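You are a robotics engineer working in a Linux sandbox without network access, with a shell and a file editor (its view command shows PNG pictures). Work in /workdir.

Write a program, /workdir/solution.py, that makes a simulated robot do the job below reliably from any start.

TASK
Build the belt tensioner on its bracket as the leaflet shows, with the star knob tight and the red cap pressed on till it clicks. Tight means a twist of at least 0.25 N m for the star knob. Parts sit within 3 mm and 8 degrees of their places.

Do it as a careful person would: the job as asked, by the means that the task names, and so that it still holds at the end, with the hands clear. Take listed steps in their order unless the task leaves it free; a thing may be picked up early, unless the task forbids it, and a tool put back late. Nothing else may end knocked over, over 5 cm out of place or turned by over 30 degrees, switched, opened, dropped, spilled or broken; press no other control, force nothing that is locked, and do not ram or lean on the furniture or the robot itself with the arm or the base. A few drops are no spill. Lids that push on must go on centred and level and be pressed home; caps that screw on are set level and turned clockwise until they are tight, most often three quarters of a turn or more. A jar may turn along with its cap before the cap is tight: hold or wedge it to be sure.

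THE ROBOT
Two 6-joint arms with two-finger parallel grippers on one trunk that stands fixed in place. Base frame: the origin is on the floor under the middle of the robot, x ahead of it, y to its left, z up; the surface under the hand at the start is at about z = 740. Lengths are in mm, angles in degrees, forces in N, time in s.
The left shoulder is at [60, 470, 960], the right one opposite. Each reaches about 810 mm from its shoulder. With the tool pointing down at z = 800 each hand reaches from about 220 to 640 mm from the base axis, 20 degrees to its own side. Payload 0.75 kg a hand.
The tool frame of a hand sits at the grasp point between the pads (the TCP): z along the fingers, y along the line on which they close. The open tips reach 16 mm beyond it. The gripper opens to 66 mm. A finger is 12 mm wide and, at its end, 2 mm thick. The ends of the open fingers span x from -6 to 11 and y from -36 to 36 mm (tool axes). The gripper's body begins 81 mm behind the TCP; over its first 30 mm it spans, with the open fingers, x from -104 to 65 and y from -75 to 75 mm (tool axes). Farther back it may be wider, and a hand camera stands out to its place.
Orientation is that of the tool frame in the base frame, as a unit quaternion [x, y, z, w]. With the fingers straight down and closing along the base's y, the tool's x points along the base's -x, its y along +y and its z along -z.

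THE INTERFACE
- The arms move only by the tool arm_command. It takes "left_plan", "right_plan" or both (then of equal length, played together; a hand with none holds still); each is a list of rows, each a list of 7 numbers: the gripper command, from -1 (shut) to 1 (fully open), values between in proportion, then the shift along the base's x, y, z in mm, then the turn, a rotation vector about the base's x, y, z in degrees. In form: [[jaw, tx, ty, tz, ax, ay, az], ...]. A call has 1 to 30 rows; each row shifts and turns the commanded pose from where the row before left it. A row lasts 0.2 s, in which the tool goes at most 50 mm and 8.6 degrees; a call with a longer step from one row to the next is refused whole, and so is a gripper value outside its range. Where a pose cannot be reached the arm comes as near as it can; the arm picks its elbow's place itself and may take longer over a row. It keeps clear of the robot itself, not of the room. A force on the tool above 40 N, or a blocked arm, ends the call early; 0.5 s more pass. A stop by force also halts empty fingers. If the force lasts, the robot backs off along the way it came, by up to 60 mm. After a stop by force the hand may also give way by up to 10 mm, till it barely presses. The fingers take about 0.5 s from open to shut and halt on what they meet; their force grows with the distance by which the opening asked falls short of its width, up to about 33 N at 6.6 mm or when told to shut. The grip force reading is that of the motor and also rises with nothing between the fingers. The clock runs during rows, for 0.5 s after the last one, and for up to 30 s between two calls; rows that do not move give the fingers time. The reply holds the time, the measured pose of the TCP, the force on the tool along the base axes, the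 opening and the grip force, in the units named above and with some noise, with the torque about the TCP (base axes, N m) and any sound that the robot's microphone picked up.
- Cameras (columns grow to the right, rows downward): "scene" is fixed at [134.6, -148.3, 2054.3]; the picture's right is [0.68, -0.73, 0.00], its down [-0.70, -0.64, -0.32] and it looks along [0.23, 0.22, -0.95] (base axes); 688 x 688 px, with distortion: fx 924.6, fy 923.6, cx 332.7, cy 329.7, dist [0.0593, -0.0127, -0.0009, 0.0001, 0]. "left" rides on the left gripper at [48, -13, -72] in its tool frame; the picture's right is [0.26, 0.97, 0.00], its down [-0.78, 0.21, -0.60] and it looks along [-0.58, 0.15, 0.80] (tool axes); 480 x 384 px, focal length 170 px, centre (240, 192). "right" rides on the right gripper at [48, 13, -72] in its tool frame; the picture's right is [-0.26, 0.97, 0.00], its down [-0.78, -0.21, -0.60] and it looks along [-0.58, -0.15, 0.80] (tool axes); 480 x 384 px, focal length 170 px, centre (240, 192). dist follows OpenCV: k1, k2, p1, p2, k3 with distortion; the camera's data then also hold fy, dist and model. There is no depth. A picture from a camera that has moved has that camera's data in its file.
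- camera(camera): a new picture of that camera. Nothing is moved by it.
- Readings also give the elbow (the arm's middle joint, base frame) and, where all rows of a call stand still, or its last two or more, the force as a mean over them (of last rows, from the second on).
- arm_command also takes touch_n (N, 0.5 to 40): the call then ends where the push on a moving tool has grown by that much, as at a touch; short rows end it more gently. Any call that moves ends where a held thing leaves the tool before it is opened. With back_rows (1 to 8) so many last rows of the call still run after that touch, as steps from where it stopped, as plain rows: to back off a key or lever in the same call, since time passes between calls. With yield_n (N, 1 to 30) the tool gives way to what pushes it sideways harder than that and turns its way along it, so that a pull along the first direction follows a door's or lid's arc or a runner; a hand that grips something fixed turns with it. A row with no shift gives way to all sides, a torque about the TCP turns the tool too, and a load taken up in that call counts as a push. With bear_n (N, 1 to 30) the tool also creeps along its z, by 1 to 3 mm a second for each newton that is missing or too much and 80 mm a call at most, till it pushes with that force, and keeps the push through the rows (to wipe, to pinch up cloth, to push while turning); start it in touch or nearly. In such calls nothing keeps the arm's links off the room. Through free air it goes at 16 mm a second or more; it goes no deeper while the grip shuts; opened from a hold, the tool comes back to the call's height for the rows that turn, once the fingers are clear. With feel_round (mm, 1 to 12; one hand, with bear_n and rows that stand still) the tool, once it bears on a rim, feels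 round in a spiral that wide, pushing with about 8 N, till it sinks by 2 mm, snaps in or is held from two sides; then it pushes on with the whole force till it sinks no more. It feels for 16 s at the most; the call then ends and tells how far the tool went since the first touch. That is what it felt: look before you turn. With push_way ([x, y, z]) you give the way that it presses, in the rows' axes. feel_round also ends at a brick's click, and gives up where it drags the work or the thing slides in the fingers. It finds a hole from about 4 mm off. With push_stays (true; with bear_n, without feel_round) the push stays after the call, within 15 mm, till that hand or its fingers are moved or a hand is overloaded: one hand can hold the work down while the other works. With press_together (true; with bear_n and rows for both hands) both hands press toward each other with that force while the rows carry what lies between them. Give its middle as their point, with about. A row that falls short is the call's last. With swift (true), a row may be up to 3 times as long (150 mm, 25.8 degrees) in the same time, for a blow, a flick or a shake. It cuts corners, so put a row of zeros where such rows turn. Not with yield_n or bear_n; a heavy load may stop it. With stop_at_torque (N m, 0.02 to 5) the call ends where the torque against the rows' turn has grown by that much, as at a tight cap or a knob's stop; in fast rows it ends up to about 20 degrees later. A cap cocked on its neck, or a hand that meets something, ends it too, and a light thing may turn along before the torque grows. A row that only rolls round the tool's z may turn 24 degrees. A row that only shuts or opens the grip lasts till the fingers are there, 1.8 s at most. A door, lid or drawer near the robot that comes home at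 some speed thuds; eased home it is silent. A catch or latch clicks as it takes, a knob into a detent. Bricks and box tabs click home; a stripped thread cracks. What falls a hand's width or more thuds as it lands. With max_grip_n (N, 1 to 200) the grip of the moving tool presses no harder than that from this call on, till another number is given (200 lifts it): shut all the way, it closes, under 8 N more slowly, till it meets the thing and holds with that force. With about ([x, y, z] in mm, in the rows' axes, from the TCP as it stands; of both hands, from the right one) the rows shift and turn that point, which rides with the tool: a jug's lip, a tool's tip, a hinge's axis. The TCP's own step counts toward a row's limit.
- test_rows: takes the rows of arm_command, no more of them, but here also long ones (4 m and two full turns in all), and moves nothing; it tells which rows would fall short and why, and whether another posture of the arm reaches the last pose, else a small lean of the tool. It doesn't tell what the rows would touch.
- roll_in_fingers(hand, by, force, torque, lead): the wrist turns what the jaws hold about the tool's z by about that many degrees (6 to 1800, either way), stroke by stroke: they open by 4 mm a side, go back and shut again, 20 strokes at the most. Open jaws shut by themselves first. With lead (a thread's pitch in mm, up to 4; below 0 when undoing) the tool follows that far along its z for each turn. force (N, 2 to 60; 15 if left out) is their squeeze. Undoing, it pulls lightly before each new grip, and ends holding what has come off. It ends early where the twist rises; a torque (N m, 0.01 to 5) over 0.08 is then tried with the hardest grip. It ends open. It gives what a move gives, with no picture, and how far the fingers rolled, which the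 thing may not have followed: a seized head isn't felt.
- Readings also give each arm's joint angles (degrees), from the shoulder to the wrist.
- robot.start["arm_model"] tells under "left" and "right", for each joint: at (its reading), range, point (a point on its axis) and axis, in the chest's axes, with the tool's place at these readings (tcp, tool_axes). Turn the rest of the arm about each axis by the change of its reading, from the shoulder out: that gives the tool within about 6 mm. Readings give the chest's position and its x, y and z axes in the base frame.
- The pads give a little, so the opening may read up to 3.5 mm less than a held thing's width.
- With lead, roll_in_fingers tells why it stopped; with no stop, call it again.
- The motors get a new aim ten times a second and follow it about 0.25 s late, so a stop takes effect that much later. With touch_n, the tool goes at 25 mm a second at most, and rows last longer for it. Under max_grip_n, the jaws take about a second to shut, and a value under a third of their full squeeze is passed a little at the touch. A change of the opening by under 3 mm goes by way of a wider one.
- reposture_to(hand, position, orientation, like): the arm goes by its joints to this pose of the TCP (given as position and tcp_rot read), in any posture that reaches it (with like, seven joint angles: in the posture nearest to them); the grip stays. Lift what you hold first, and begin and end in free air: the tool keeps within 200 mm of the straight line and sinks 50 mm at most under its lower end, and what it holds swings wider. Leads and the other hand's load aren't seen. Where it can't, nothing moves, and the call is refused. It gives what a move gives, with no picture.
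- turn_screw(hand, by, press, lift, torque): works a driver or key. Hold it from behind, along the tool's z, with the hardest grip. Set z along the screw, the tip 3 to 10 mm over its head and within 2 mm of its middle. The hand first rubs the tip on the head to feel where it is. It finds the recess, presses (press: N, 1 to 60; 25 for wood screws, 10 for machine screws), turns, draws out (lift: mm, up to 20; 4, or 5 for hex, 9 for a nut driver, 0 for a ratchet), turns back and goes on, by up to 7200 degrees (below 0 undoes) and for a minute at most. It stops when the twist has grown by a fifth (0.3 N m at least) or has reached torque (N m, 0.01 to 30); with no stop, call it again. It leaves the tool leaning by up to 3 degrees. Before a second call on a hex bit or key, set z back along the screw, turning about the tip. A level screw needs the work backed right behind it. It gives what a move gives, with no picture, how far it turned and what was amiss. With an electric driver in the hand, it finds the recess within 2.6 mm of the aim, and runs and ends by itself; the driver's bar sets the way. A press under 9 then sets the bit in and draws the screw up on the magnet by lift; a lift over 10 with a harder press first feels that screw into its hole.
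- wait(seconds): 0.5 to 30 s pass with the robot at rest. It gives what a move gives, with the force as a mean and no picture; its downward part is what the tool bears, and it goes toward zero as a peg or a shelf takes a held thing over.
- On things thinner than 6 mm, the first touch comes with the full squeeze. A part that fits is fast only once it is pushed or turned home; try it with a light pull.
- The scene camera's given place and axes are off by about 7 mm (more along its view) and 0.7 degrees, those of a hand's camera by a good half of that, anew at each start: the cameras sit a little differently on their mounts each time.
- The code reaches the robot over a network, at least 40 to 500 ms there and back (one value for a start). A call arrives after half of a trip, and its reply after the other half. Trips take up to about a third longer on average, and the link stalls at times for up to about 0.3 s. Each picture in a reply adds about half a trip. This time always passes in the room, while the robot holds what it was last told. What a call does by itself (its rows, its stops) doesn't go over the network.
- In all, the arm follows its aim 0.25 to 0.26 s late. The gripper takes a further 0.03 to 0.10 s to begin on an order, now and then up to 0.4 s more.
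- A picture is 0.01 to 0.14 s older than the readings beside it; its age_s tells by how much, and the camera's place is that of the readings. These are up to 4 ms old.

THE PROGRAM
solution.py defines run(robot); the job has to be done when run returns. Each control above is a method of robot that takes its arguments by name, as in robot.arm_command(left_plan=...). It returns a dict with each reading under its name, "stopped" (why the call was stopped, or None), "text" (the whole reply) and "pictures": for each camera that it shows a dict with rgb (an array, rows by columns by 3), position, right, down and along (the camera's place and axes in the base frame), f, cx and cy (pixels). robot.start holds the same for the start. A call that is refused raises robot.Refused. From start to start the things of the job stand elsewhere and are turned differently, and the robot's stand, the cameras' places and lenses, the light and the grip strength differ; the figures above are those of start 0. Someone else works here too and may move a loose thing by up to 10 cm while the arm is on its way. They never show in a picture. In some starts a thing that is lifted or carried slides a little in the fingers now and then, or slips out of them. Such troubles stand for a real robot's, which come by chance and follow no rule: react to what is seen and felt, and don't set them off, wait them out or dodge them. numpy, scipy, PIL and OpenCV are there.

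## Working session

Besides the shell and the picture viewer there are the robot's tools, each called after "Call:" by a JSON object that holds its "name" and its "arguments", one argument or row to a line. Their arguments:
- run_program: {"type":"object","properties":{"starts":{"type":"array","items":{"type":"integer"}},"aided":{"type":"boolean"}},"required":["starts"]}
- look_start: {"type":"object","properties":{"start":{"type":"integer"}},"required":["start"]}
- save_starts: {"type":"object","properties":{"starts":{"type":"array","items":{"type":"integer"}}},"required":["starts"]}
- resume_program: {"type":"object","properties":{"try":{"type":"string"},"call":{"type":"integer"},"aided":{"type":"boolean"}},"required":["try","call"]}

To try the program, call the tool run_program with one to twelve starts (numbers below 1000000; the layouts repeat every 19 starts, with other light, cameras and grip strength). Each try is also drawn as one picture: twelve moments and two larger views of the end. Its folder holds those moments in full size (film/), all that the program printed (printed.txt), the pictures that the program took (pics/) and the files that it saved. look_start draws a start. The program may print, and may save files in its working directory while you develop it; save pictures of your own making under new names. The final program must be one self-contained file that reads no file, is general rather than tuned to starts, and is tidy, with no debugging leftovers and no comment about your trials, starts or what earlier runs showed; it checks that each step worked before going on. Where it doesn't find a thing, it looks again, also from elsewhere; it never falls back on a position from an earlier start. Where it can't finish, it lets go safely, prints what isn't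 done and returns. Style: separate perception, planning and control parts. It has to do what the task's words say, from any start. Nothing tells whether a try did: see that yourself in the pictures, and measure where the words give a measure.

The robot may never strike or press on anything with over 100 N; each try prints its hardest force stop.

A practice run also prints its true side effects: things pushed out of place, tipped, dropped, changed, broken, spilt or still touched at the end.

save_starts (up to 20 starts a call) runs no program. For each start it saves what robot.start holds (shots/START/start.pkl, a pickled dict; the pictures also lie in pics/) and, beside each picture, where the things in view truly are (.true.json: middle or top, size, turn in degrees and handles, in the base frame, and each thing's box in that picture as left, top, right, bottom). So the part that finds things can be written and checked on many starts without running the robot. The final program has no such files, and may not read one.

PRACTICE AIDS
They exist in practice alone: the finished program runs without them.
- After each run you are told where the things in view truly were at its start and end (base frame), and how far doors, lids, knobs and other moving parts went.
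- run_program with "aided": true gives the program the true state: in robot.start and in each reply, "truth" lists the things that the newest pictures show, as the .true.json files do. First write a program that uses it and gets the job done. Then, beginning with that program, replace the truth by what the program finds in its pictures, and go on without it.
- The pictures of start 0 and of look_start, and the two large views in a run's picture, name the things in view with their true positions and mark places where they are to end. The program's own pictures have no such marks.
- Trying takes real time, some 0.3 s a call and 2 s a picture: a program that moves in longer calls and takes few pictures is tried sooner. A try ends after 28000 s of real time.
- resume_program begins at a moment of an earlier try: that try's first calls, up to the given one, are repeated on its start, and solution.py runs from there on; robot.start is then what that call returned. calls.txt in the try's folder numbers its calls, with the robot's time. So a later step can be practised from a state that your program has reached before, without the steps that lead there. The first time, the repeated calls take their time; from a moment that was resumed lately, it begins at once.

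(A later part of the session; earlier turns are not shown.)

```bash
cd /workdir && cat src/50_calibration.py src/55_sight.py src/60_planning.py
```

```text
# =====================================================================================
# Perception: where a hand and its camera really are
# =====================================================================================


def gravity_loads(joints):
    """How much of its greatest load by gravity each joint bears."""
    upper, fore, hand = np.sin(np.radians([joints[1] + 11.0, joints[1] + joints[2],
                                           joints[1] + joints[2] + joints[4]]))
    return np.array([0.0, 0.55 * upper + 0.35 * fore + 0.1 * hand, 0.8 * fore + 0.2 * hand, 0.0, hand, 0.0])


class Calibration:
    """The errors of one arm's readings and of its camera, learnt from pictures."""
    OFFSET, SAG, MOUNT, LENS, BASE, STRAY = (slice(0, 6), slice(6, 12), slice(12, 18), slice(18, 21),
                                             slice(21, 24), slice(24, 30))
    SPREAD = np.r_[[0.7, 0.7, 0.8, 3.0, 1.2, 3.0], [0.4] * 6, [3.0, 3.0, 7.0], [0.35] * 3, [1.5, 0.5, 0.5],
                   [20.0, 20.0, 1.0], [0.2] * 3, [0.07] * 3]

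    def __init__(self, linkage, camera):
        self.linkage, self.lens = linkage, camera
        self.errors = np.zeros(len(self.SPREAD))
        self.covariance = np.diag(self.SPREAD ** 2)

    def _bent(self, joints, errors):
        return joints + errors[self.OFFSET] + errors[self.SAG] * gravity_loads(joints)

    def tool(self, joints, errors=None):
        """The true pose of the tool at the given readings."""
        errors = self.errors if errors is None else errors
        tool = self.linkage.tool(self._bent(joints, errors))
        return nudged(shifted(tool, errors[self.BASE]), errors[self.STRAY])

    def joints(self, tool):
        """The readings at which the tool truly has the given pose, or None."""
        bent = self.linkage.joints(shifted(nudged(tool, -self.errors[self.STRAY]), -self.errors[self.BASE]))
        if bent is None:
            return None
        joints = bent - self.errors[self.OFFSET]
        return wrapped(joints - self.errors[self.SAG] * gravity_loads(joints))

    def camera(self, tool, errors=None):
        """The hand's camera, with the tool at the given pose."""
        errors = self.errors if errors is None else errors
        lens = errors[self.LENS]
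        return Camera(tool @ self.linkage.mount @ nudged(np.eye(4), errors[self.MOUNT]),
                      self.lens.focal + lens[0], self.lens.centre + lens[1:])

    def _adopt(self, fit, support, matched):
        if fit.support < support or fit.matched < matched:
            return False
        self.errors, self.covariance = self.errors + fit.unknowns, fit.covariance
        return True

    def learn_from_fingers(self, picture, gap):
        def model(eye):
            edges = []
            for side in (-1, 1):
                y = side * gap / 2
                edges.append(line_edge((8.03, y + side * 3.46, 13.0), (13.62, y + side * 14.91, -14.0),
                                       (1, 0, 0), LIGHT, 16))
                if side * (y - eye[1]) > 3.0:
                    edges.append(line_edge((-2.76, y + side * 0.19, 14.0), (-16.06, y + side * 3.76, -24.0),
                                           (0, -side, 0), LIGHT, 16))
                    edges.append(line_edge((-1.5, y + side * 0.07, 15.37), (5.5, y - side * 0.24, 15.37),
                                           (0, -side, 0), LIGHT, 6))
            return np.vstack(edges)

        fit = EdgeFit(picture, picture.cover([], 0), model,
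                      lambda step: self.camera(np.eye(4), self.errors + step), self.covariance)
        return self._adopt(fit.sweep(16).refine((10, 8, 5, 3, 2, 2)), 0.8, 30)

    def learn_from_bracket(self, picture, hidden, joints, bracket, span):
        self.errors[self.STRAY] = 0.0
        self.covariance[self.STRAY] = self.covariance[:, self.STRAY] = 0.0
        self.covariance[self.STRAY, self.STRAY] = np.diag(self.SPREAD[self.STRAY] ** 2)

        def view(step):
            errors = self.errors + step
            return self.camera(inverse(bracket) @ self.tool(joints, errors), errors)

        fit = EdgeFit(picture, hidden, bracket_edges, view, self.covariance)
        if self.covariance[self.BASE, self.BASE].max() > 12.0 ** 2:
            shoulder, roll = np.eye(len(self.errors))[[1, 5]]
            fit.sweep(55, [a * shoulder + b * roll for a in (-1.2, 0, 1.2) for b in range(-9, 10, 3)])
        else:
            fit.sweep(span)
        return self._adopt(fit.refine((7, 5, 4, 3, 2, 2)), 0.8, 30)
# =====================================================================================
# Perception: what is known of the bench, and what a hand's picture adds to it
# =====================================================================================


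class Bench:
    """The bracket, the leaflet, the loose parts and those already mounted."""

    def __init__(self):
        self.bracket = None
        self.leaflet = []
        self.loose = []
        self.mounted = []

    def known(self, kind):
        return [part for part in self.loose if part.kind is kind]

    def needed(self, kind):
        return sum(step.kind is kind for step in STEPS[len(self.mounted):])

    def complete(self):
        return self.bracket is not None and all(len(self.known(kind)) >= self.needed(kind) for kind in EDGES_OF)

    def take_in(self, view):
        """Adds what a plan view shows to what is known."""
        if self.bracket is None:
            self.bracket = view.bracket()
        if self.bracket is not None:
            for part in view.parts(self.bracket):
                if self.needed(part.kind) and all(apart(part.middle, other.middle) > 25
                                                  for other in self.known(part.kind)):
                    self.loose.append(part)

    def besides(self, part):
        """The loose parts other than this one, under whatever name it may have been listed."""
        return [other for other in self.loose if part is None or apart(other.middle, part.middle) > 20]

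    def mount(self, part):
        self.mounted.append(part)
        self.loose = [other for other in self.besides(part) if self.needed(other.kind)]

    def place_of(self, step):
        x, y, _ = self.bracket[:3, 3]
        if step.on_axle:
            x, y, _ = apply(self.mounted[1].frame, (AXLE_AT, 0.0, 0.0))
        return pose((x, y, BENCH + step.seat), rot_z(ARM_YAW))

    def posts(self, left_out=None):
        """Upright cylinders (x, y, radius, top) that enclose everything on the bench."""
        posts = list(self.leaflet)
        for part in self.besides(left_out) + self.mounted:
            for hull, (_, _, radius, _) in zip(part.hulls(), part.cylinders()):
                posts.append((*hull[:, :2].mean(0), radius, hull[:, 2].max()))
        if self.bracket is not None:
            plate = [(x, y, 20.0, PLATE_TOP + 3) for x in (-30, 0, 30) for y in np.linspace(-115, 25, 6)]
            posts += [(*self.bracket[:2, 3] + (x, y), radius, BENCH + top) for x, y, radius, top in
                      plate + [(0.0, 0.0, POST_RADIUS, STUD_TOP), (0.0, -PIN_AT, 7.0, PIN_TOP)]]
        return np.array(posts).reshape(-1, 4)


class Sight:
    """One picture of a hand's camera."""

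    def __init__(self, picture, calibration, joints, gap):
        self.picture, self.calibration, self.joints, self.gap = picture, calibration, joints, gap
        self._place_camera()

    def _place_camera(self):
        self.tool = self.calibration.tool(self.joints)
        self.picture.camera = self.calibration.camera(self.tool)

    def hidden(self, hulls, margin):
        return self.picture.cover(finger_hulls(self.tool, self.gap) + list(hulls), margin)

    def gauge_fingers(self):
        seen = self.calibration.learn_from_fingers(self.picture, self.gap)
        self._place_camera()
        return seen

    def gauge_bracket(self, bracket, hiding, span=6):
        self._place_camera()
        seen = self.calibration.learn_from_bracket(self.picture, self.hidden(hiding, 4), self.joints, bracket, span)
        self._place_camera()
        return seen

    def measure(self, part, models, spread, span=0, turns=(0 * UP,), hiding=(), support=0.6):
        """The part's frame as the picture shows it, or None.

        spread tells how far the given frame may be off; the first search goes over span pixels
        and over the given turns.
        """
        camera, pivot = self.picture.camera, part.middle

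        def view(step):
            return replace(camera, frame=inverse(nudged(part.frame, step, pivot)) @ camera.frame)

        spread = np.array(spread, float)
        fit = EdgeFit(self.picture, self.hidden(hiding, 2), models[part.kind], view,
                      np.diag(spread ** 2) if spread.ndim == 1 else spread @ spread.T)
        if span:
            fit.sweep(span, [np.r_[np.zeros(3), vector] for vector in turns])
        fit.refine()
        return nudged(part.frame, fit.unknowns, pivot) if fit.support > support and fit.matched > 18 else None

    def plan_view(self, hiding):
        """The bench round the hand."""
        x, y = self.tool[:2, 3]
        area = (max(WORK_AREA[0], x - 170), min(WORK_AREA[1], x + 170), y - 170, y + 170)
        return PlanView(self.picture, self.hidden(hiding, 4), area)


def gauge_all(sights, bracket, hiding):
    """Calibrates a hand from several pictures, the highest first; tells whether enough of them fit."""
    sights, counts = sorted(sights, key=lambda sight: -sight.tool[2, 3] * sight.gap), []
    for gauge in (Sight.gauge_fingers, lambda sight: sight.gauge_bracket(bracket, hiding, 20)):
        left = sights
        for _ in range(2):
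            left = [sight for sight in left if not gauge(sight)]
        counts.append(len(sights) - len(left))
    return min(counts) >= 2
# =====================================================================================
# Planning
# =====================================================================================

JOINT_LOW = np.array([-75.0, -60.0, 24.0, -100.0, 13.0, -171.0])
JOINT_HIGH = np.array([100.0, 68.5, 160.0, 100.0, 120.0, 171.0])
JOINT_EASE = np.array([5.0, 6.0, 22.0, 25.0, 14.0, 10.0])  # closer than this to a limit costs
PARK = np.array([-10.0, -10.0, 100.0, 0.0, 90.0])
RAISE = np.array([0.0, -1.0, 0.3, 0.0, 0.7, 0.0]) / 8  # lifts a hand that is far out by about 1 mm
LEANS = (27, 21, 32, 15, 36, 8, 40, 0, -10, -20)
BLIND_LEANS = (-30, -38, -44, -50)  # these reach far, but the camera sees little
BEST_LEAN = 25.0  # the camera looks straight down on the fingertips
LOOK_HEIGHT = 50.0
CATCH_TURN = 40.0  # the turn within which the knob's thread takes


def clearance(points, posts):
    """The least distance of any of the points from the posts."""
    if not len(posts):
        return math.inf
    aside = np.linalg.norm(points[:, None, :2] - posts[:, :2], axis=2) - posts[:, 2]
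    return float(np.maximum(aside, points[:, None, 2] - posts[:, 3]).min())


def shortfall(points, posts, margin):
    """How far the points have to rise to clear the bench and the posts by a margin."""
    near = np.linalg.norm(points[:, None, :2] - posts[:, :2], axis=2) < posts[:, 2] + margin
    return float((np.where(near, posts[:, 3], BENCH).max(1, initial=BENCH) - points[:, 2]).max()) + margin


def posture_cost(joints):
    """Zero for an easy posture, infinite for one that the arm cannot take."""
    if joints is None:
        return math.inf
    margins = np.minimum(joints - JOINT_LOW, JOINT_HIGH - joints)
    return math.inf if margins.min() < 0 else 3 * float((np.maximum(0, 1 - margins / JOINT_EASE) ** 2).sum())


def crowding_cost(tool, gap, posts):
    """Zero where the hand has ample room, infinite where it would touch something."""
    body = apply(tool, BODY_POINTS)
    room = min(clearance(apply(tool, finger_points(gap)), posts), clearance(body, posts) - 4,
               body[:, 2].min() - BENCH - 4)
    return math.inf if room < 2 else 4 * max(0.0, 1 - room / 14) ** 2


@dataclass
class Grip:
    """A way to hold a part: yaw is the tool's turn in the part's frame."""
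    hand: "Hand"
    handle: Handle
    lean: float
    yaw: float

    @property
    def blind(self):
        return self.lean in BLIND_LEANS

    def tool(self, frame):
        handle, lean = self.handle, math.radians(self.lean)
        height = handle.floor + handle.depth * math.cos(lean) + TIP_WIDTH / 2 * abs(math.sin(lean))
        return frame @ tool_at(np.array([handle.at, 0.0, height]), self.lean, self.yaw, handle.depth)

    def rate(self, frame, posts, rise, twist=0.0):
        """The joints for the part at that frame, and the cost of coming down to it and turning it there."""
        tool = self.tool(frame)
        joints = self.hand.calibration.joints(tool)
        cost = posture_cost(joints)
        for other in [shifted(frame, rise * UP)] + [frame @ pose(rotation=rot_z(-twist))] * bool(twist):
            if cost < math.inf:
                then = self.hand.calibration.joints(self.tool(other))
                cost += math.inf if then is None or abs(then - joints).max() > 70 else 0.3 * posture_cost(then)
        if cost < math.inf:
            cost += crowding_cost(tool, self.handle.opening, posts)
        return joints, cost


@dataclass
class Transfer:
    grip: Grip
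    goal: np.ndarray
    cost: float
    mounts: bool


def best_transfer(hands, part, posts, goal, step=None):
    """The cheapest way to carry a part in one grip to its place in a step, or to a spot on the bench."""
    best, goal_posts, rise, twist = None, posts, LOOK_HEIGHT, 0.0
    handles = BAR_HANDLES + [AXLE_HANDLE] * (not step) if part.kind is ARM else [part.kind.handle]
    if step:
        goal_posts = posts[(np.linalg.norm(posts[:, :2] - goal[:2, 3], axis=1) > 4) & (posts[:, 3] > goal[2, 3] + 12)]
        rise, twist = step.entry + 20 - step.seat, CATCH_TURN * (part.kind is KNOB)
    for handle, lean, hand in itertools.product(handles, LEANS if step else LEANS + BLIND_LEANS, hands):
        toll = (abs(lean - BEST_LEAN) / 30) ** 1.5 + 0.3 * hand.parked + handle.toll
        if best and toll > best.cost:
            continue
        grips = [Grip(hand, handle, lean, yaw) for yaw in range(0, 360, handle.yaw_step)]
        picks = [(grip, *grip.rate(part.frame, posts, LOOK_HEIGHT)) for grip in grips]
        picks = [pick for pick in picks if pick[2] < math.inf]
        places = [(grip, *grip.rate(goal, goal_posts, rise, twist)) for grip in grips if picks]
        for (grip, start, first), (placed, end, second) in itertools.product(picks, places):
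            if second < math.inf and (part.kind is not ARM or placed is grip):
                cost = toll + first + 1.5 * second + abs(end - start).max() / 250
                if not best or cost < best.cost:
                    best = Transfer(grip, goal @ pose(rotation=rot_z(placed.yaw - grip.yaw)), cost, bool(step))
    return best


def free_spots(kind, posts):
    """Places on bare bench where a part could be put down, each with the room round it."""
    yaws = range(0, 360, 30) if kind is ARM else (0,)
    for x, y, yaw in itertools.product(np.arange(290.0, 620.0, 25.0), np.arange(-350.0, 351.0, 25.0), yaws):
        part = Part(kind, pose((x, y, BENCH), rot_z(yaw)) @ pose((-kind.handle.at, 0.0, 0.0)))
        feet = apply(part.frame, [(cx, cy, 0.0) for cx, cy, _, _ in part.cylinders()])
        room = clearance(feet, posts) - kind.radius
        if room > 22:
            yield part, room


def plan_transfer(hands, bench, part, step):
    """The next carry that brings a part nearer its place: straight there, or to a spot on the bench."""
    posts, goal = bench.posts(part), bench.place_of(step)
    best = best_transfer(hands, part, posts, goal, step)
    if best and best.cost < 3.0:
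        return best
    nearest = [min(hands, key=lambda hand: hand.distance(place)) for place in (part.middle, goal[:3, 3])]

    def awkwardness(entry):
        spot, room = entry
        return (sum(((hand.distance(spot.middle) - 530) / 70) ** 2 for hand in nearest)
                + apart(spot.middle, part.middle) / 200 - min(room, 50) / 10)

    for spot, _ in sorted(free_spots(part.kind, posts), key=awkwardness)[:120 if part.kind is ARM else 6]:
        onward = best_transfer(hands, spot, posts, goal, step)
        if not onward or (best and onward.cost + 2.0 > best.cost):
            continue
        first = best_transfer(hands, part, posts, spot.frame)
        if first and (not best or 0.6 * first.cost + onward.cost + 1.5 < best.cost):
            best = replace(first, cost=0.6 * first.cost + onward.cost + 1.5)
    return best


def plan_set_down(hand, posts):
    """A near spot where the hand can put down what it holds, or None."""
    held, options = hand.held, []
    spots = sorted(free_spots(held.kind, posts), key=lambda entry: apart(entry[0].middle, held.middle))
    for (spot, room), turned in itertools.product(spots[:300], (0, -40, 40)):
        frame = spot.frame if held.kind is ARM else pose(spot.position, rot_z(heading(held.frame[:3, 0]) + turned))
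        tool = frame @ inverse(hand.hold)
        joints = hand.calibration.joints(tool)
        if posture_cost(joints) < math.inf:
            options.append((posture_cost(joints) + crowding_cost(tool, FULL_GAP, posts) - min(room, 50) / 20
                            + apart(spot.middle, held.middle) / 100 + abs(joints - hand.joints).max() / 100, frame))
    return cheapest(options)


def cheapest(options):
    cost, choice = min(options, key=lambda option: option[0], default=(math.inf, None))
    return choice if cost < math.inf else None


def plan_stroke(hands, knob, posts):
    """The grips along the longest easy clockwise turn of the knob, or None."""
    posts, options = posts[posts[:, 3] > knob.position[2] + KNOB.height + 5], []
    for hand, lean in itertools.product(hands, (0, -8, -15, -22, -30, -38, 10, 20, 30)):
        grips = [Grip(hand, KNOB.handle, lean, yaw) for yaw in range(360, 0, -10)]
        rated = [grip.rate(knob.frame, posts, 30.0) for grip in grips]
        for first, count in itertools.product(range(len(grips)), (7, 10, 13, 16, 19)):
            chosen = np.arange(first, first + count) % len(grips)
            cost = max(rated[number][1] for number in chosen)
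            if cost < math.inf and abs(np.diff([rated[number][0] for number in chosen], axis=0)).max() < 25:
                options.append((cost + 12 / count + abs(lean) / 60 + 0.3 * hand.parked,
                                [grips[number] for number in chosen]))
    return cheapest(options)


def plan_route(hand, goal, posts):
    """Joint waypoints over everything, from above the hand's place to above the goal.

    A load is carried no higher than it has to be.
    """
    points, margin = np.vstack([BODY_POINTS, finger_points(hand.gap if hand.held else FULL_GAP)]), 28.0
    if hand.held:
        points, margin = np.vstack([points] + Part(hand.held.kind, hand.hold).hulls()), 19.0
    stations = np.linspace(hand.aim, goal, int((abs(goal - hand.aim) / (2, 2, 3, 7, 5, 8)).max()) + 2)
    tools = np.array([hand.calibration.tool(joints) for joints in stations])
    lifts = np.array([shortfall(apply(tool, points), posts, margin) for tool in tools])
    fixed = [0, -1] if hand.held else slice(None)
    lifts[fixed] = np.maximum(lifts[fixed], 0.0)
    gaps = np.linalg.norm(tools[:, None, :2, 3] - tools[:, :2, 3], axis=2)
    lifts = (tools[:, 2, 3] + lifts - 0.7 * gaps).max(1) - tools[:, 2, 3] if hand.held else (lifts - 0.5 * gaps).max(1)
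    route = []
    for station, tool, lift in zip(stations, tools, lifts):
        joints = hand.calibration.joints(shifted(tool, lift * UP))
        easy = posture_cost(joints) < math.inf and abs(joints - station).max() < 45
        route.append(joints if easy else station + max(lift, 0.0) * RAISE)
    return route


def plan_view(hand, point, posts, lean=BEST_LEAN, aside=None):
    """Joints for an easy posture with the fingertips at a point, or None."""
    outward, options = heading(point - hand.linkage.shoulder), []
    for tilt, turned in itertools.product(LEANS + BLIND_LEANS[:2], range(-180, 180, 15)):
        tool = tool_at(point, tilt, outward + turned)
        joints = hand.calibration.joints(tool)
        cost = posture_cost(joints)
        if cost < math.inf:
            detour = abs(joints - hand.joints).max() / 200 if aside is None else abs(wrapped(turned - aside)) / 30
            options.append((cost + detour + abs(tilt - lean) / 15 + crowding_cost(tool, FULL_GAP, posts), joints))
    return cheapest(options)
```

```bash
cd /workdir && cat src/70_control.py src/80_scout.py
```

```text
# =====================================================================================
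# Control
# =====================================================================================

DROOP = np.array([0.0, 1.4, 0.7, 0.0, 0.3, 0.0])  # how far joints hang behind their command
STICTION = np.array([0.1, 0.9, 0.3, 0.12, 0.2, 0.12])  # how far friction holds them back
TAKE_UP = np.array([0.12, 0.15, 0.45, 0.4, 0.5, 0.4])  # the turn over which friction builds up
SCATTER = np.array([0.05, 0.12, 0.15, 0.1, 0.12, 0.1])  # how much their place of rest varies
ROW_SHIFT, ROW_TURN, MOST_ROWS = 46.0, 8.4, 30
CARRYING_PACE = 24.0  # mm in a row


class Trouble(Exception):
    """A step did not work."""


class Lag:
    """Learns, joint by joint, how far an arm comes to rest from its command: by a bias and by friction."""

    def __init__(self):
        self.sizes = np.c_[np.zeros(6), STICTION]
        self.doubt = np.array([np.diag([0.0, (0.05 + 0.15 * size) ** 2]) for size in STICTION])
        self.drag = np.zeros(6)  # the share of its friction that each joint has taken up, and which way

    def command_for(self, joints):
        return joints - DROOP * gravity_loads(joints) + self.sizes[:, 0] + self.sizes[:, 1] * self.drag

    def moved(self, change):
        self.drag = np.clip(self.drag + change / TAKE_UP, -1.0, 1.0)
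        self.doubt[:, 0, 0] += 0.003 * abs(change).max()

    def forget(self):
        self.drag = np.zeros(6)
        self.doubt[:, 0, 0] += 0.3

    def learn(self, command, joints):
        self.doubt[:, 0, 0] += 0.5 * SCATTER ** 2
        way = np.c_[np.ones(6), self.drag]
        spread = np.einsum("jab,jb->ja", self.doubt, way)
        gain = spread / ((spread * way).sum(1) + SCATTER ** 2)[:, None]
        self.sizes += gain * (command - self.command_for(joints))[:, None]
        self.sizes[:, 1] = np.clip(self.sizes[:, 1], 0.5 * STICTION, STICTION + 0.3)
        self.doubt -= gain[:, :, None] * spread[:, None, :]


class Hand:
    """One arm with its gripper and camera. Moves are queued as rows and then sent."""

    def __init__(self, robot, name):
        self.robot, self.name = robot, name
        shoulder = np.add(robot.start["arm_model"][name]["point"][1], robot.start["chest position"])
        self.linkage = Linkage(shoulder.round())
        self.calibration = Calibration(self.linkage, Camera.of(robot.start["pictures"][name]))
        self.calibrated = self.pressing = self.parked = False
        self.held = self.grip = None  # the part in the fingers, and how it was taken
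        self.hold = self.first_hold = None  # its frame in the tool's: now, and when it was taken
        self.jaw, self.rows, self.sounds = 1.0, [], []
        self.lag, self.misreading = Lag(), np.zeros(6)
        self._read(robot.start)
        self._assume_command()

    @property
    def tool(self):
        return self.calibration.tool(self.joints)

    def distance(self, point):
        return apart(point, self.linkage.shoulder)

    def inward(self, point):
        """The level direction from a point toward the shoulder."""
        return np.r_[(self.linkage.shoulder - point)[:2], 0.0] / self.distance(point)

    def twist(self, point):
        """The torque on the tool about the vertical through a point, in N m."""
        return self.moment[2] + np.cross(self.tool[:3, 3] - point, self.force)[2] / 1000

    def _read(self, reply):
        self.reading = pose(reply[f"{self.name}_position"],
                            Rotation.from_quat(reply[f"{self.name}_tcp_rot"]).as_matrix())
        self.gap = reply[f"{self.name}_finger_gap"]
        self.force, self.moment = reply[f"{self.name}_force"], reply[f"{self.name}_moment"]
        self.joints = np.delete(reply[f"{self.name}_joint angles"], 2)
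        self.sounds += re.findall(r"[a-z]+", str(reply.get("heard") or ""))
        self._locate()

    def _locate(self):
        joints = self.linkage.joints(nudged(self.reading, self.misreading))
        if joints is not None and abs(joints - self.joints).max() < 10:
            self.joints = joints
        if not self.pressing:
            self.aim = self.joints
        if self.held:
            self.held.frame = self.tool @ self.hold

    def _assume_command(self):
        self.lag.forget()
        self.aim, self.command = self.joints, self.lag.command_for(self.joints)

    def look(self):
        reply = self.robot.camera(camera=self.name)
        picture = Picture(reply["pictures"][self.name])
        self.misreading = difference(picture.camera.frame @ inverse(self.linkage.mount), self.reading)
        self._locate()
        return Sight(picture, self.calibration, self.joints, self.gap)

    def _queue_commands(self, commands, pace):
        """Cuts a path of commanded joint angles into as few rows as the pace allows."""
        path = [self.command]
        for command in commands:
            count = int(abs(command - path[-1]).max() / min(0.5, pace / 40)) + 2
            path += list(np.linspace(path[-1], command, count)[1:])
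        tools = [self.linkage.tool(joints) for joints in path]
        start = tools[0]
        for here, ahead in zip(tools[1:], tools[2:] + [None]):
            if ahead is None or (np.linalg.norm(difference(ahead, start).reshape(2, 3), axis=1) > (pace, ROW_TURN)).any():
                step, start = difference(here, start), here
                if abs(step).max() > 1e-4:
                    self.rows.append([self.jaw, *step.tolist()])
        self.command = path[-1]

    def queue(self, route, pace=ROW_SHIFT):
        """Queues a move through the given joint readings; a slow one first takes up the friction."""
        commands = []
        for joints in route:
            self.lag.moved(joints - self.aim)
            if not commands and pace < CARRYING_PACE:
                self._queue_commands([self.lag.command_for(self.aim)], ROW_SHIFT)
            commands.append(self.lag.command_for(joints))
            self.aim = joints
        self._queue_commands(commands, pace)

    def queue_lines(self, tools, pace=ROW_SHIFT):
        """Queues straight moves of the tool from pose to pose."""
        route, start = [self.aim], self.calibration.tool(self.aim)
        for tool in tools:
            way = difference(tool, start)
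            count = int(max(length(way[:3]) / 20, length(way[3:]) / 8)) + 1
            for step in range(1, count + 1):
                joints = self.calibration.joints(nudged(start, way * step / count))
                if joints is None or abs(joints[5]) > 174.5 or abs(joints - route[-1]).max() > 60:
                    raise Trouble(f"the {self.name} hand cannot go straight on from here")
                route.append(joints)
            start = tool
        self.queue(route[1:], pace)

    def queue_rise(self, height):
        try:
            self.queue_lines([shifted(self.calibration.tool(self.aim), height * UP)], 14.0)
        except Trouble:
            self.queue([self.aim + height * RAISE], 14.0)

    def queue_gap(self, gap, rows=0):
        self.jaw = float(np.clip(2 * gap / FULL_GAP - 1, -1.0, 1.0))
        self.rows += [[self.jaw] + [0.0] * 6 for _ in range(rows)]

    def queue_slack(self):
        """Takes the command back to where the hand is, so that it presses no more."""
        self.aim, self.lag.drag, self.pressing = self.joints, np.zeros(6), False
        self._queue_commands([self.lag.command_for(self.joints)], ROW_SHIFT)

    def send(self):
        """Plays the queued rows; tells whether they ran to their end."""
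        rows, self.rows = self.rows or [[self.jaw] + [0.0] * 6], []
        for first in range(0, len(rows), MOST_ROWS):
            reply = self.robot.arm_command(**{f"{self.name}_plan": rows[first:first + MOST_ROWS]})
            self._read(reply)
            stopped = bool(reply["stopped"]) or any("out of reach" in key for key in reply)
            dropped = self.held and self.gap < self.grip.handle.width - 7
            if stopped or dropped:
                self._assume_command()
            if dropped:
                name, self.held = self.held.kind.name, None
                raise Trouble(f"the {name} has slipped out of the fingers")
            if stopped:
                return False
        if not self.pressing:
            self.lag.learn(self.command, self.joints)
        return True

    def travel(self, joints, posts):
        """Goes over everything to the given joint readings."""
        if joints is None or (joints < JOINT_LOW - 3).any() or (joints > JOINT_HIGH + 3).any():
            raise Trouble(f"the {self.name} hand cannot reach there")
        route = plan_route(self, joints, posts)
        for leg in (route[:1], route[1:], [joints]):
            self.queue(leg, CARRYING_PACE if self.held else ROW_SHIFT)
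        self.send()
        if abs(joints - self.joints).max() > 6:
            raise Trouble(f"the {self.name} arm was stopped on its way")

    def settle(self, tool, tolerance, pace, tries=4):
        """Moves straight to a pose, again and again till the tool is there."""
        for _ in range(tries):
            self.queue_lines([tool], pace)
            if not self.send() or length(tool[:3, 3] - self.tool[:3, 3]) < tolerance:
                break

    def push(self, tools, pace):
        """Commands poses that the hand may be kept from; tells whether that went without a stop."""
        self.queue_lines(tools, pace)
        self.pressing = True
        return self.send()
# =====================================================================================
# The job: looking for things
# =====================================================================================

# Views of the bracket: how far short of it and how high, the tool's lean and turn, the gap.
CALIBRATION_VIEWS = ((30.0, 100.0, -15.0, 180.0, 34.0), (20.0, 80.0, 27.0, 60.0, FULL_GAP),
                     (60.0, 150.0, 20.0, 20.0, FULL_GAP), (0.0, 70.0, 27.0, 20.0, 52.0))
SEARCH_SPOTS = [np.array([x, y, BENCH]) for x in (330.0, 560.0) for y in (-450, -270, -90, 90, 270, 450)]


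class Scout:
    """Moves the hands so that the cameras can see."""

    def __init__(self, robot, hands, bench):
        self.robot, self.hands, self.bench = robot, hands, bench

    def park(self, hand):
        if not hand.parked:
            hand.queue_gap(FULL_GAP)
            hand.travel(np.r_[PARK, np.clip(hand.joints[5], -160, 160)], self.bench.posts())
            hand.parked = True

    def engage(self, hand):
        """Gives the bench to one hand alone."""
        for other in self.hands:
            if other is not hand:
                self.park(other)
        hand.parked = False
        if not hand.calibrated and self.bench.bracket is not None:
            self.calibrate(hand)

    def calibrate(self, hand):
        bracket, posts, sights = self.bench.bracket, self.bench.posts(), []
        middle = apply(bracket, (0.0, np.mean(PLATE_Y), 0.0))
        beyond = max(0.0, hand.distance(middle) - 660.0)
        for short, height, lean, aside, gap in CALIBRATION_VIEWS:
            point = middle + (beyond + short) * hand.inward(middle) + height * UP
            point[2] += max(0.0, shortfall(point[None], posts, 60.0) - 28.0)
            joints = plan_view(hand, point, posts, lean, aside)
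            if joints is not None:
                hand.queue_gap(gap)
                hand.travel(joints, posts)
                sights.append(hand.look())
        hand.calibrated = gauge_all(sights, bracket, hulls_of(self.bench.mounted))
        note('calibrate', hand.name, fits(10), hand.calibration.errors[:24])
        if not hand.calibrated:
            hand.calibration = Calibration(hand.linkage, hand.calibration.lens)
            raise Trouble(f"the {hand.name} hand does not see the bracket")

    def look_at(self, hand, point, height, short=0.0):
        """A picture from that height, taken that far short of the point or as near as the arm reaches."""
        self.engage(hand)
        posts = self.bench.posts()
        for back in np.arange(short, 300.0, 25.0):
            joints = plan_view(hand, np.r_[point[:2], BENCH + height] + back * hand.inward(point), posts)
            if joints is not None:
                break
        hand.queue_gap(FULL_GAP)
        hand.travel(joints, posts)
        return hand.look()

    def overview(self):
        for hand in self.hands:
            self.park(hand)
        picture = Picture(self.robot.camera(camera="scene")["pictures"]["scene"])
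        view = PlanView(picture, picture.cover(hulls_of(self.bench.mounted), 1))
        self.bench.leaflet = view.leaflet()
        self.bench.take_in(view)
        note('overview', None if self.bench.bracket is None else self.bench.bracket[:2, 3], listing(self.bench.loose))

    def search(self, satisfied, near=None):
        """Looks from ever other places till the bench is known well enough; tells whether it is."""
        spots = sorted(SEARCH_SPOTS, key=lambda spot: (spot[1] < 0, abs(spot[1])) if near is None else apart(spot, near))
        for spot in [near] * (near is not None) + [None] + spots:
            if satisfied():
                break
            if spot is None:
                self.overview()
            else:
                hand = min(self.hands, key=lambda hand: hand.distance(spot) + 100 * hand.parked)
                self.bench.take_in(self.look_at(hand, spot, 125.0).plan_view(hulls_of(self.bench.mounted)))
                note('searched', spot, listing(self.bench.loose))
        return satisfied()

    def locate(self, sight, part, span):
        """Measures a loose part, which may have been moved; forgets it if the picture does not show it."""
        kind, hiding = part.kind, hulls_of(self.bench.mounted)
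        view = sight.plan_view(hiding)
        guesses = [part] + [other for other in view.parts(self.bench.bracket) if other.kind is kind]
        if kind is ARM:
            guesses += [Part(ARM, guess.frame @ pose((sum(ARM_X), 0, 0), rot_z(180.0))) for guess in guesses]
        turns = [yaw * UP for yaw in {KNOB: (-15, 0, 15, 30), ARM: (-5, 0, 5)}.get(kind, (0,))]
        spread = (15.0, 15.0, 0.6, 0.2, 0.2, 0.01 if kind.round else 20.0)
        self.bench.loose.remove(part)
        for guess in guesses:
            frame = sight.measure(guess, EDGES_OF, spread, span, turns, hiding, 0.75)
            note('locate', kind.name, fits(), guess.position, None if frame is None else difference(frame, guess.frame), truth_of(kind.name))
            if frame is not None and abs(frame[2, 3] - guess.position[2]) < 4:
                part.frame = levelled(frame, frame[2, 3])
                self.bench.loose = [part] + self.bench.besides(part)
                return True
        return False
```

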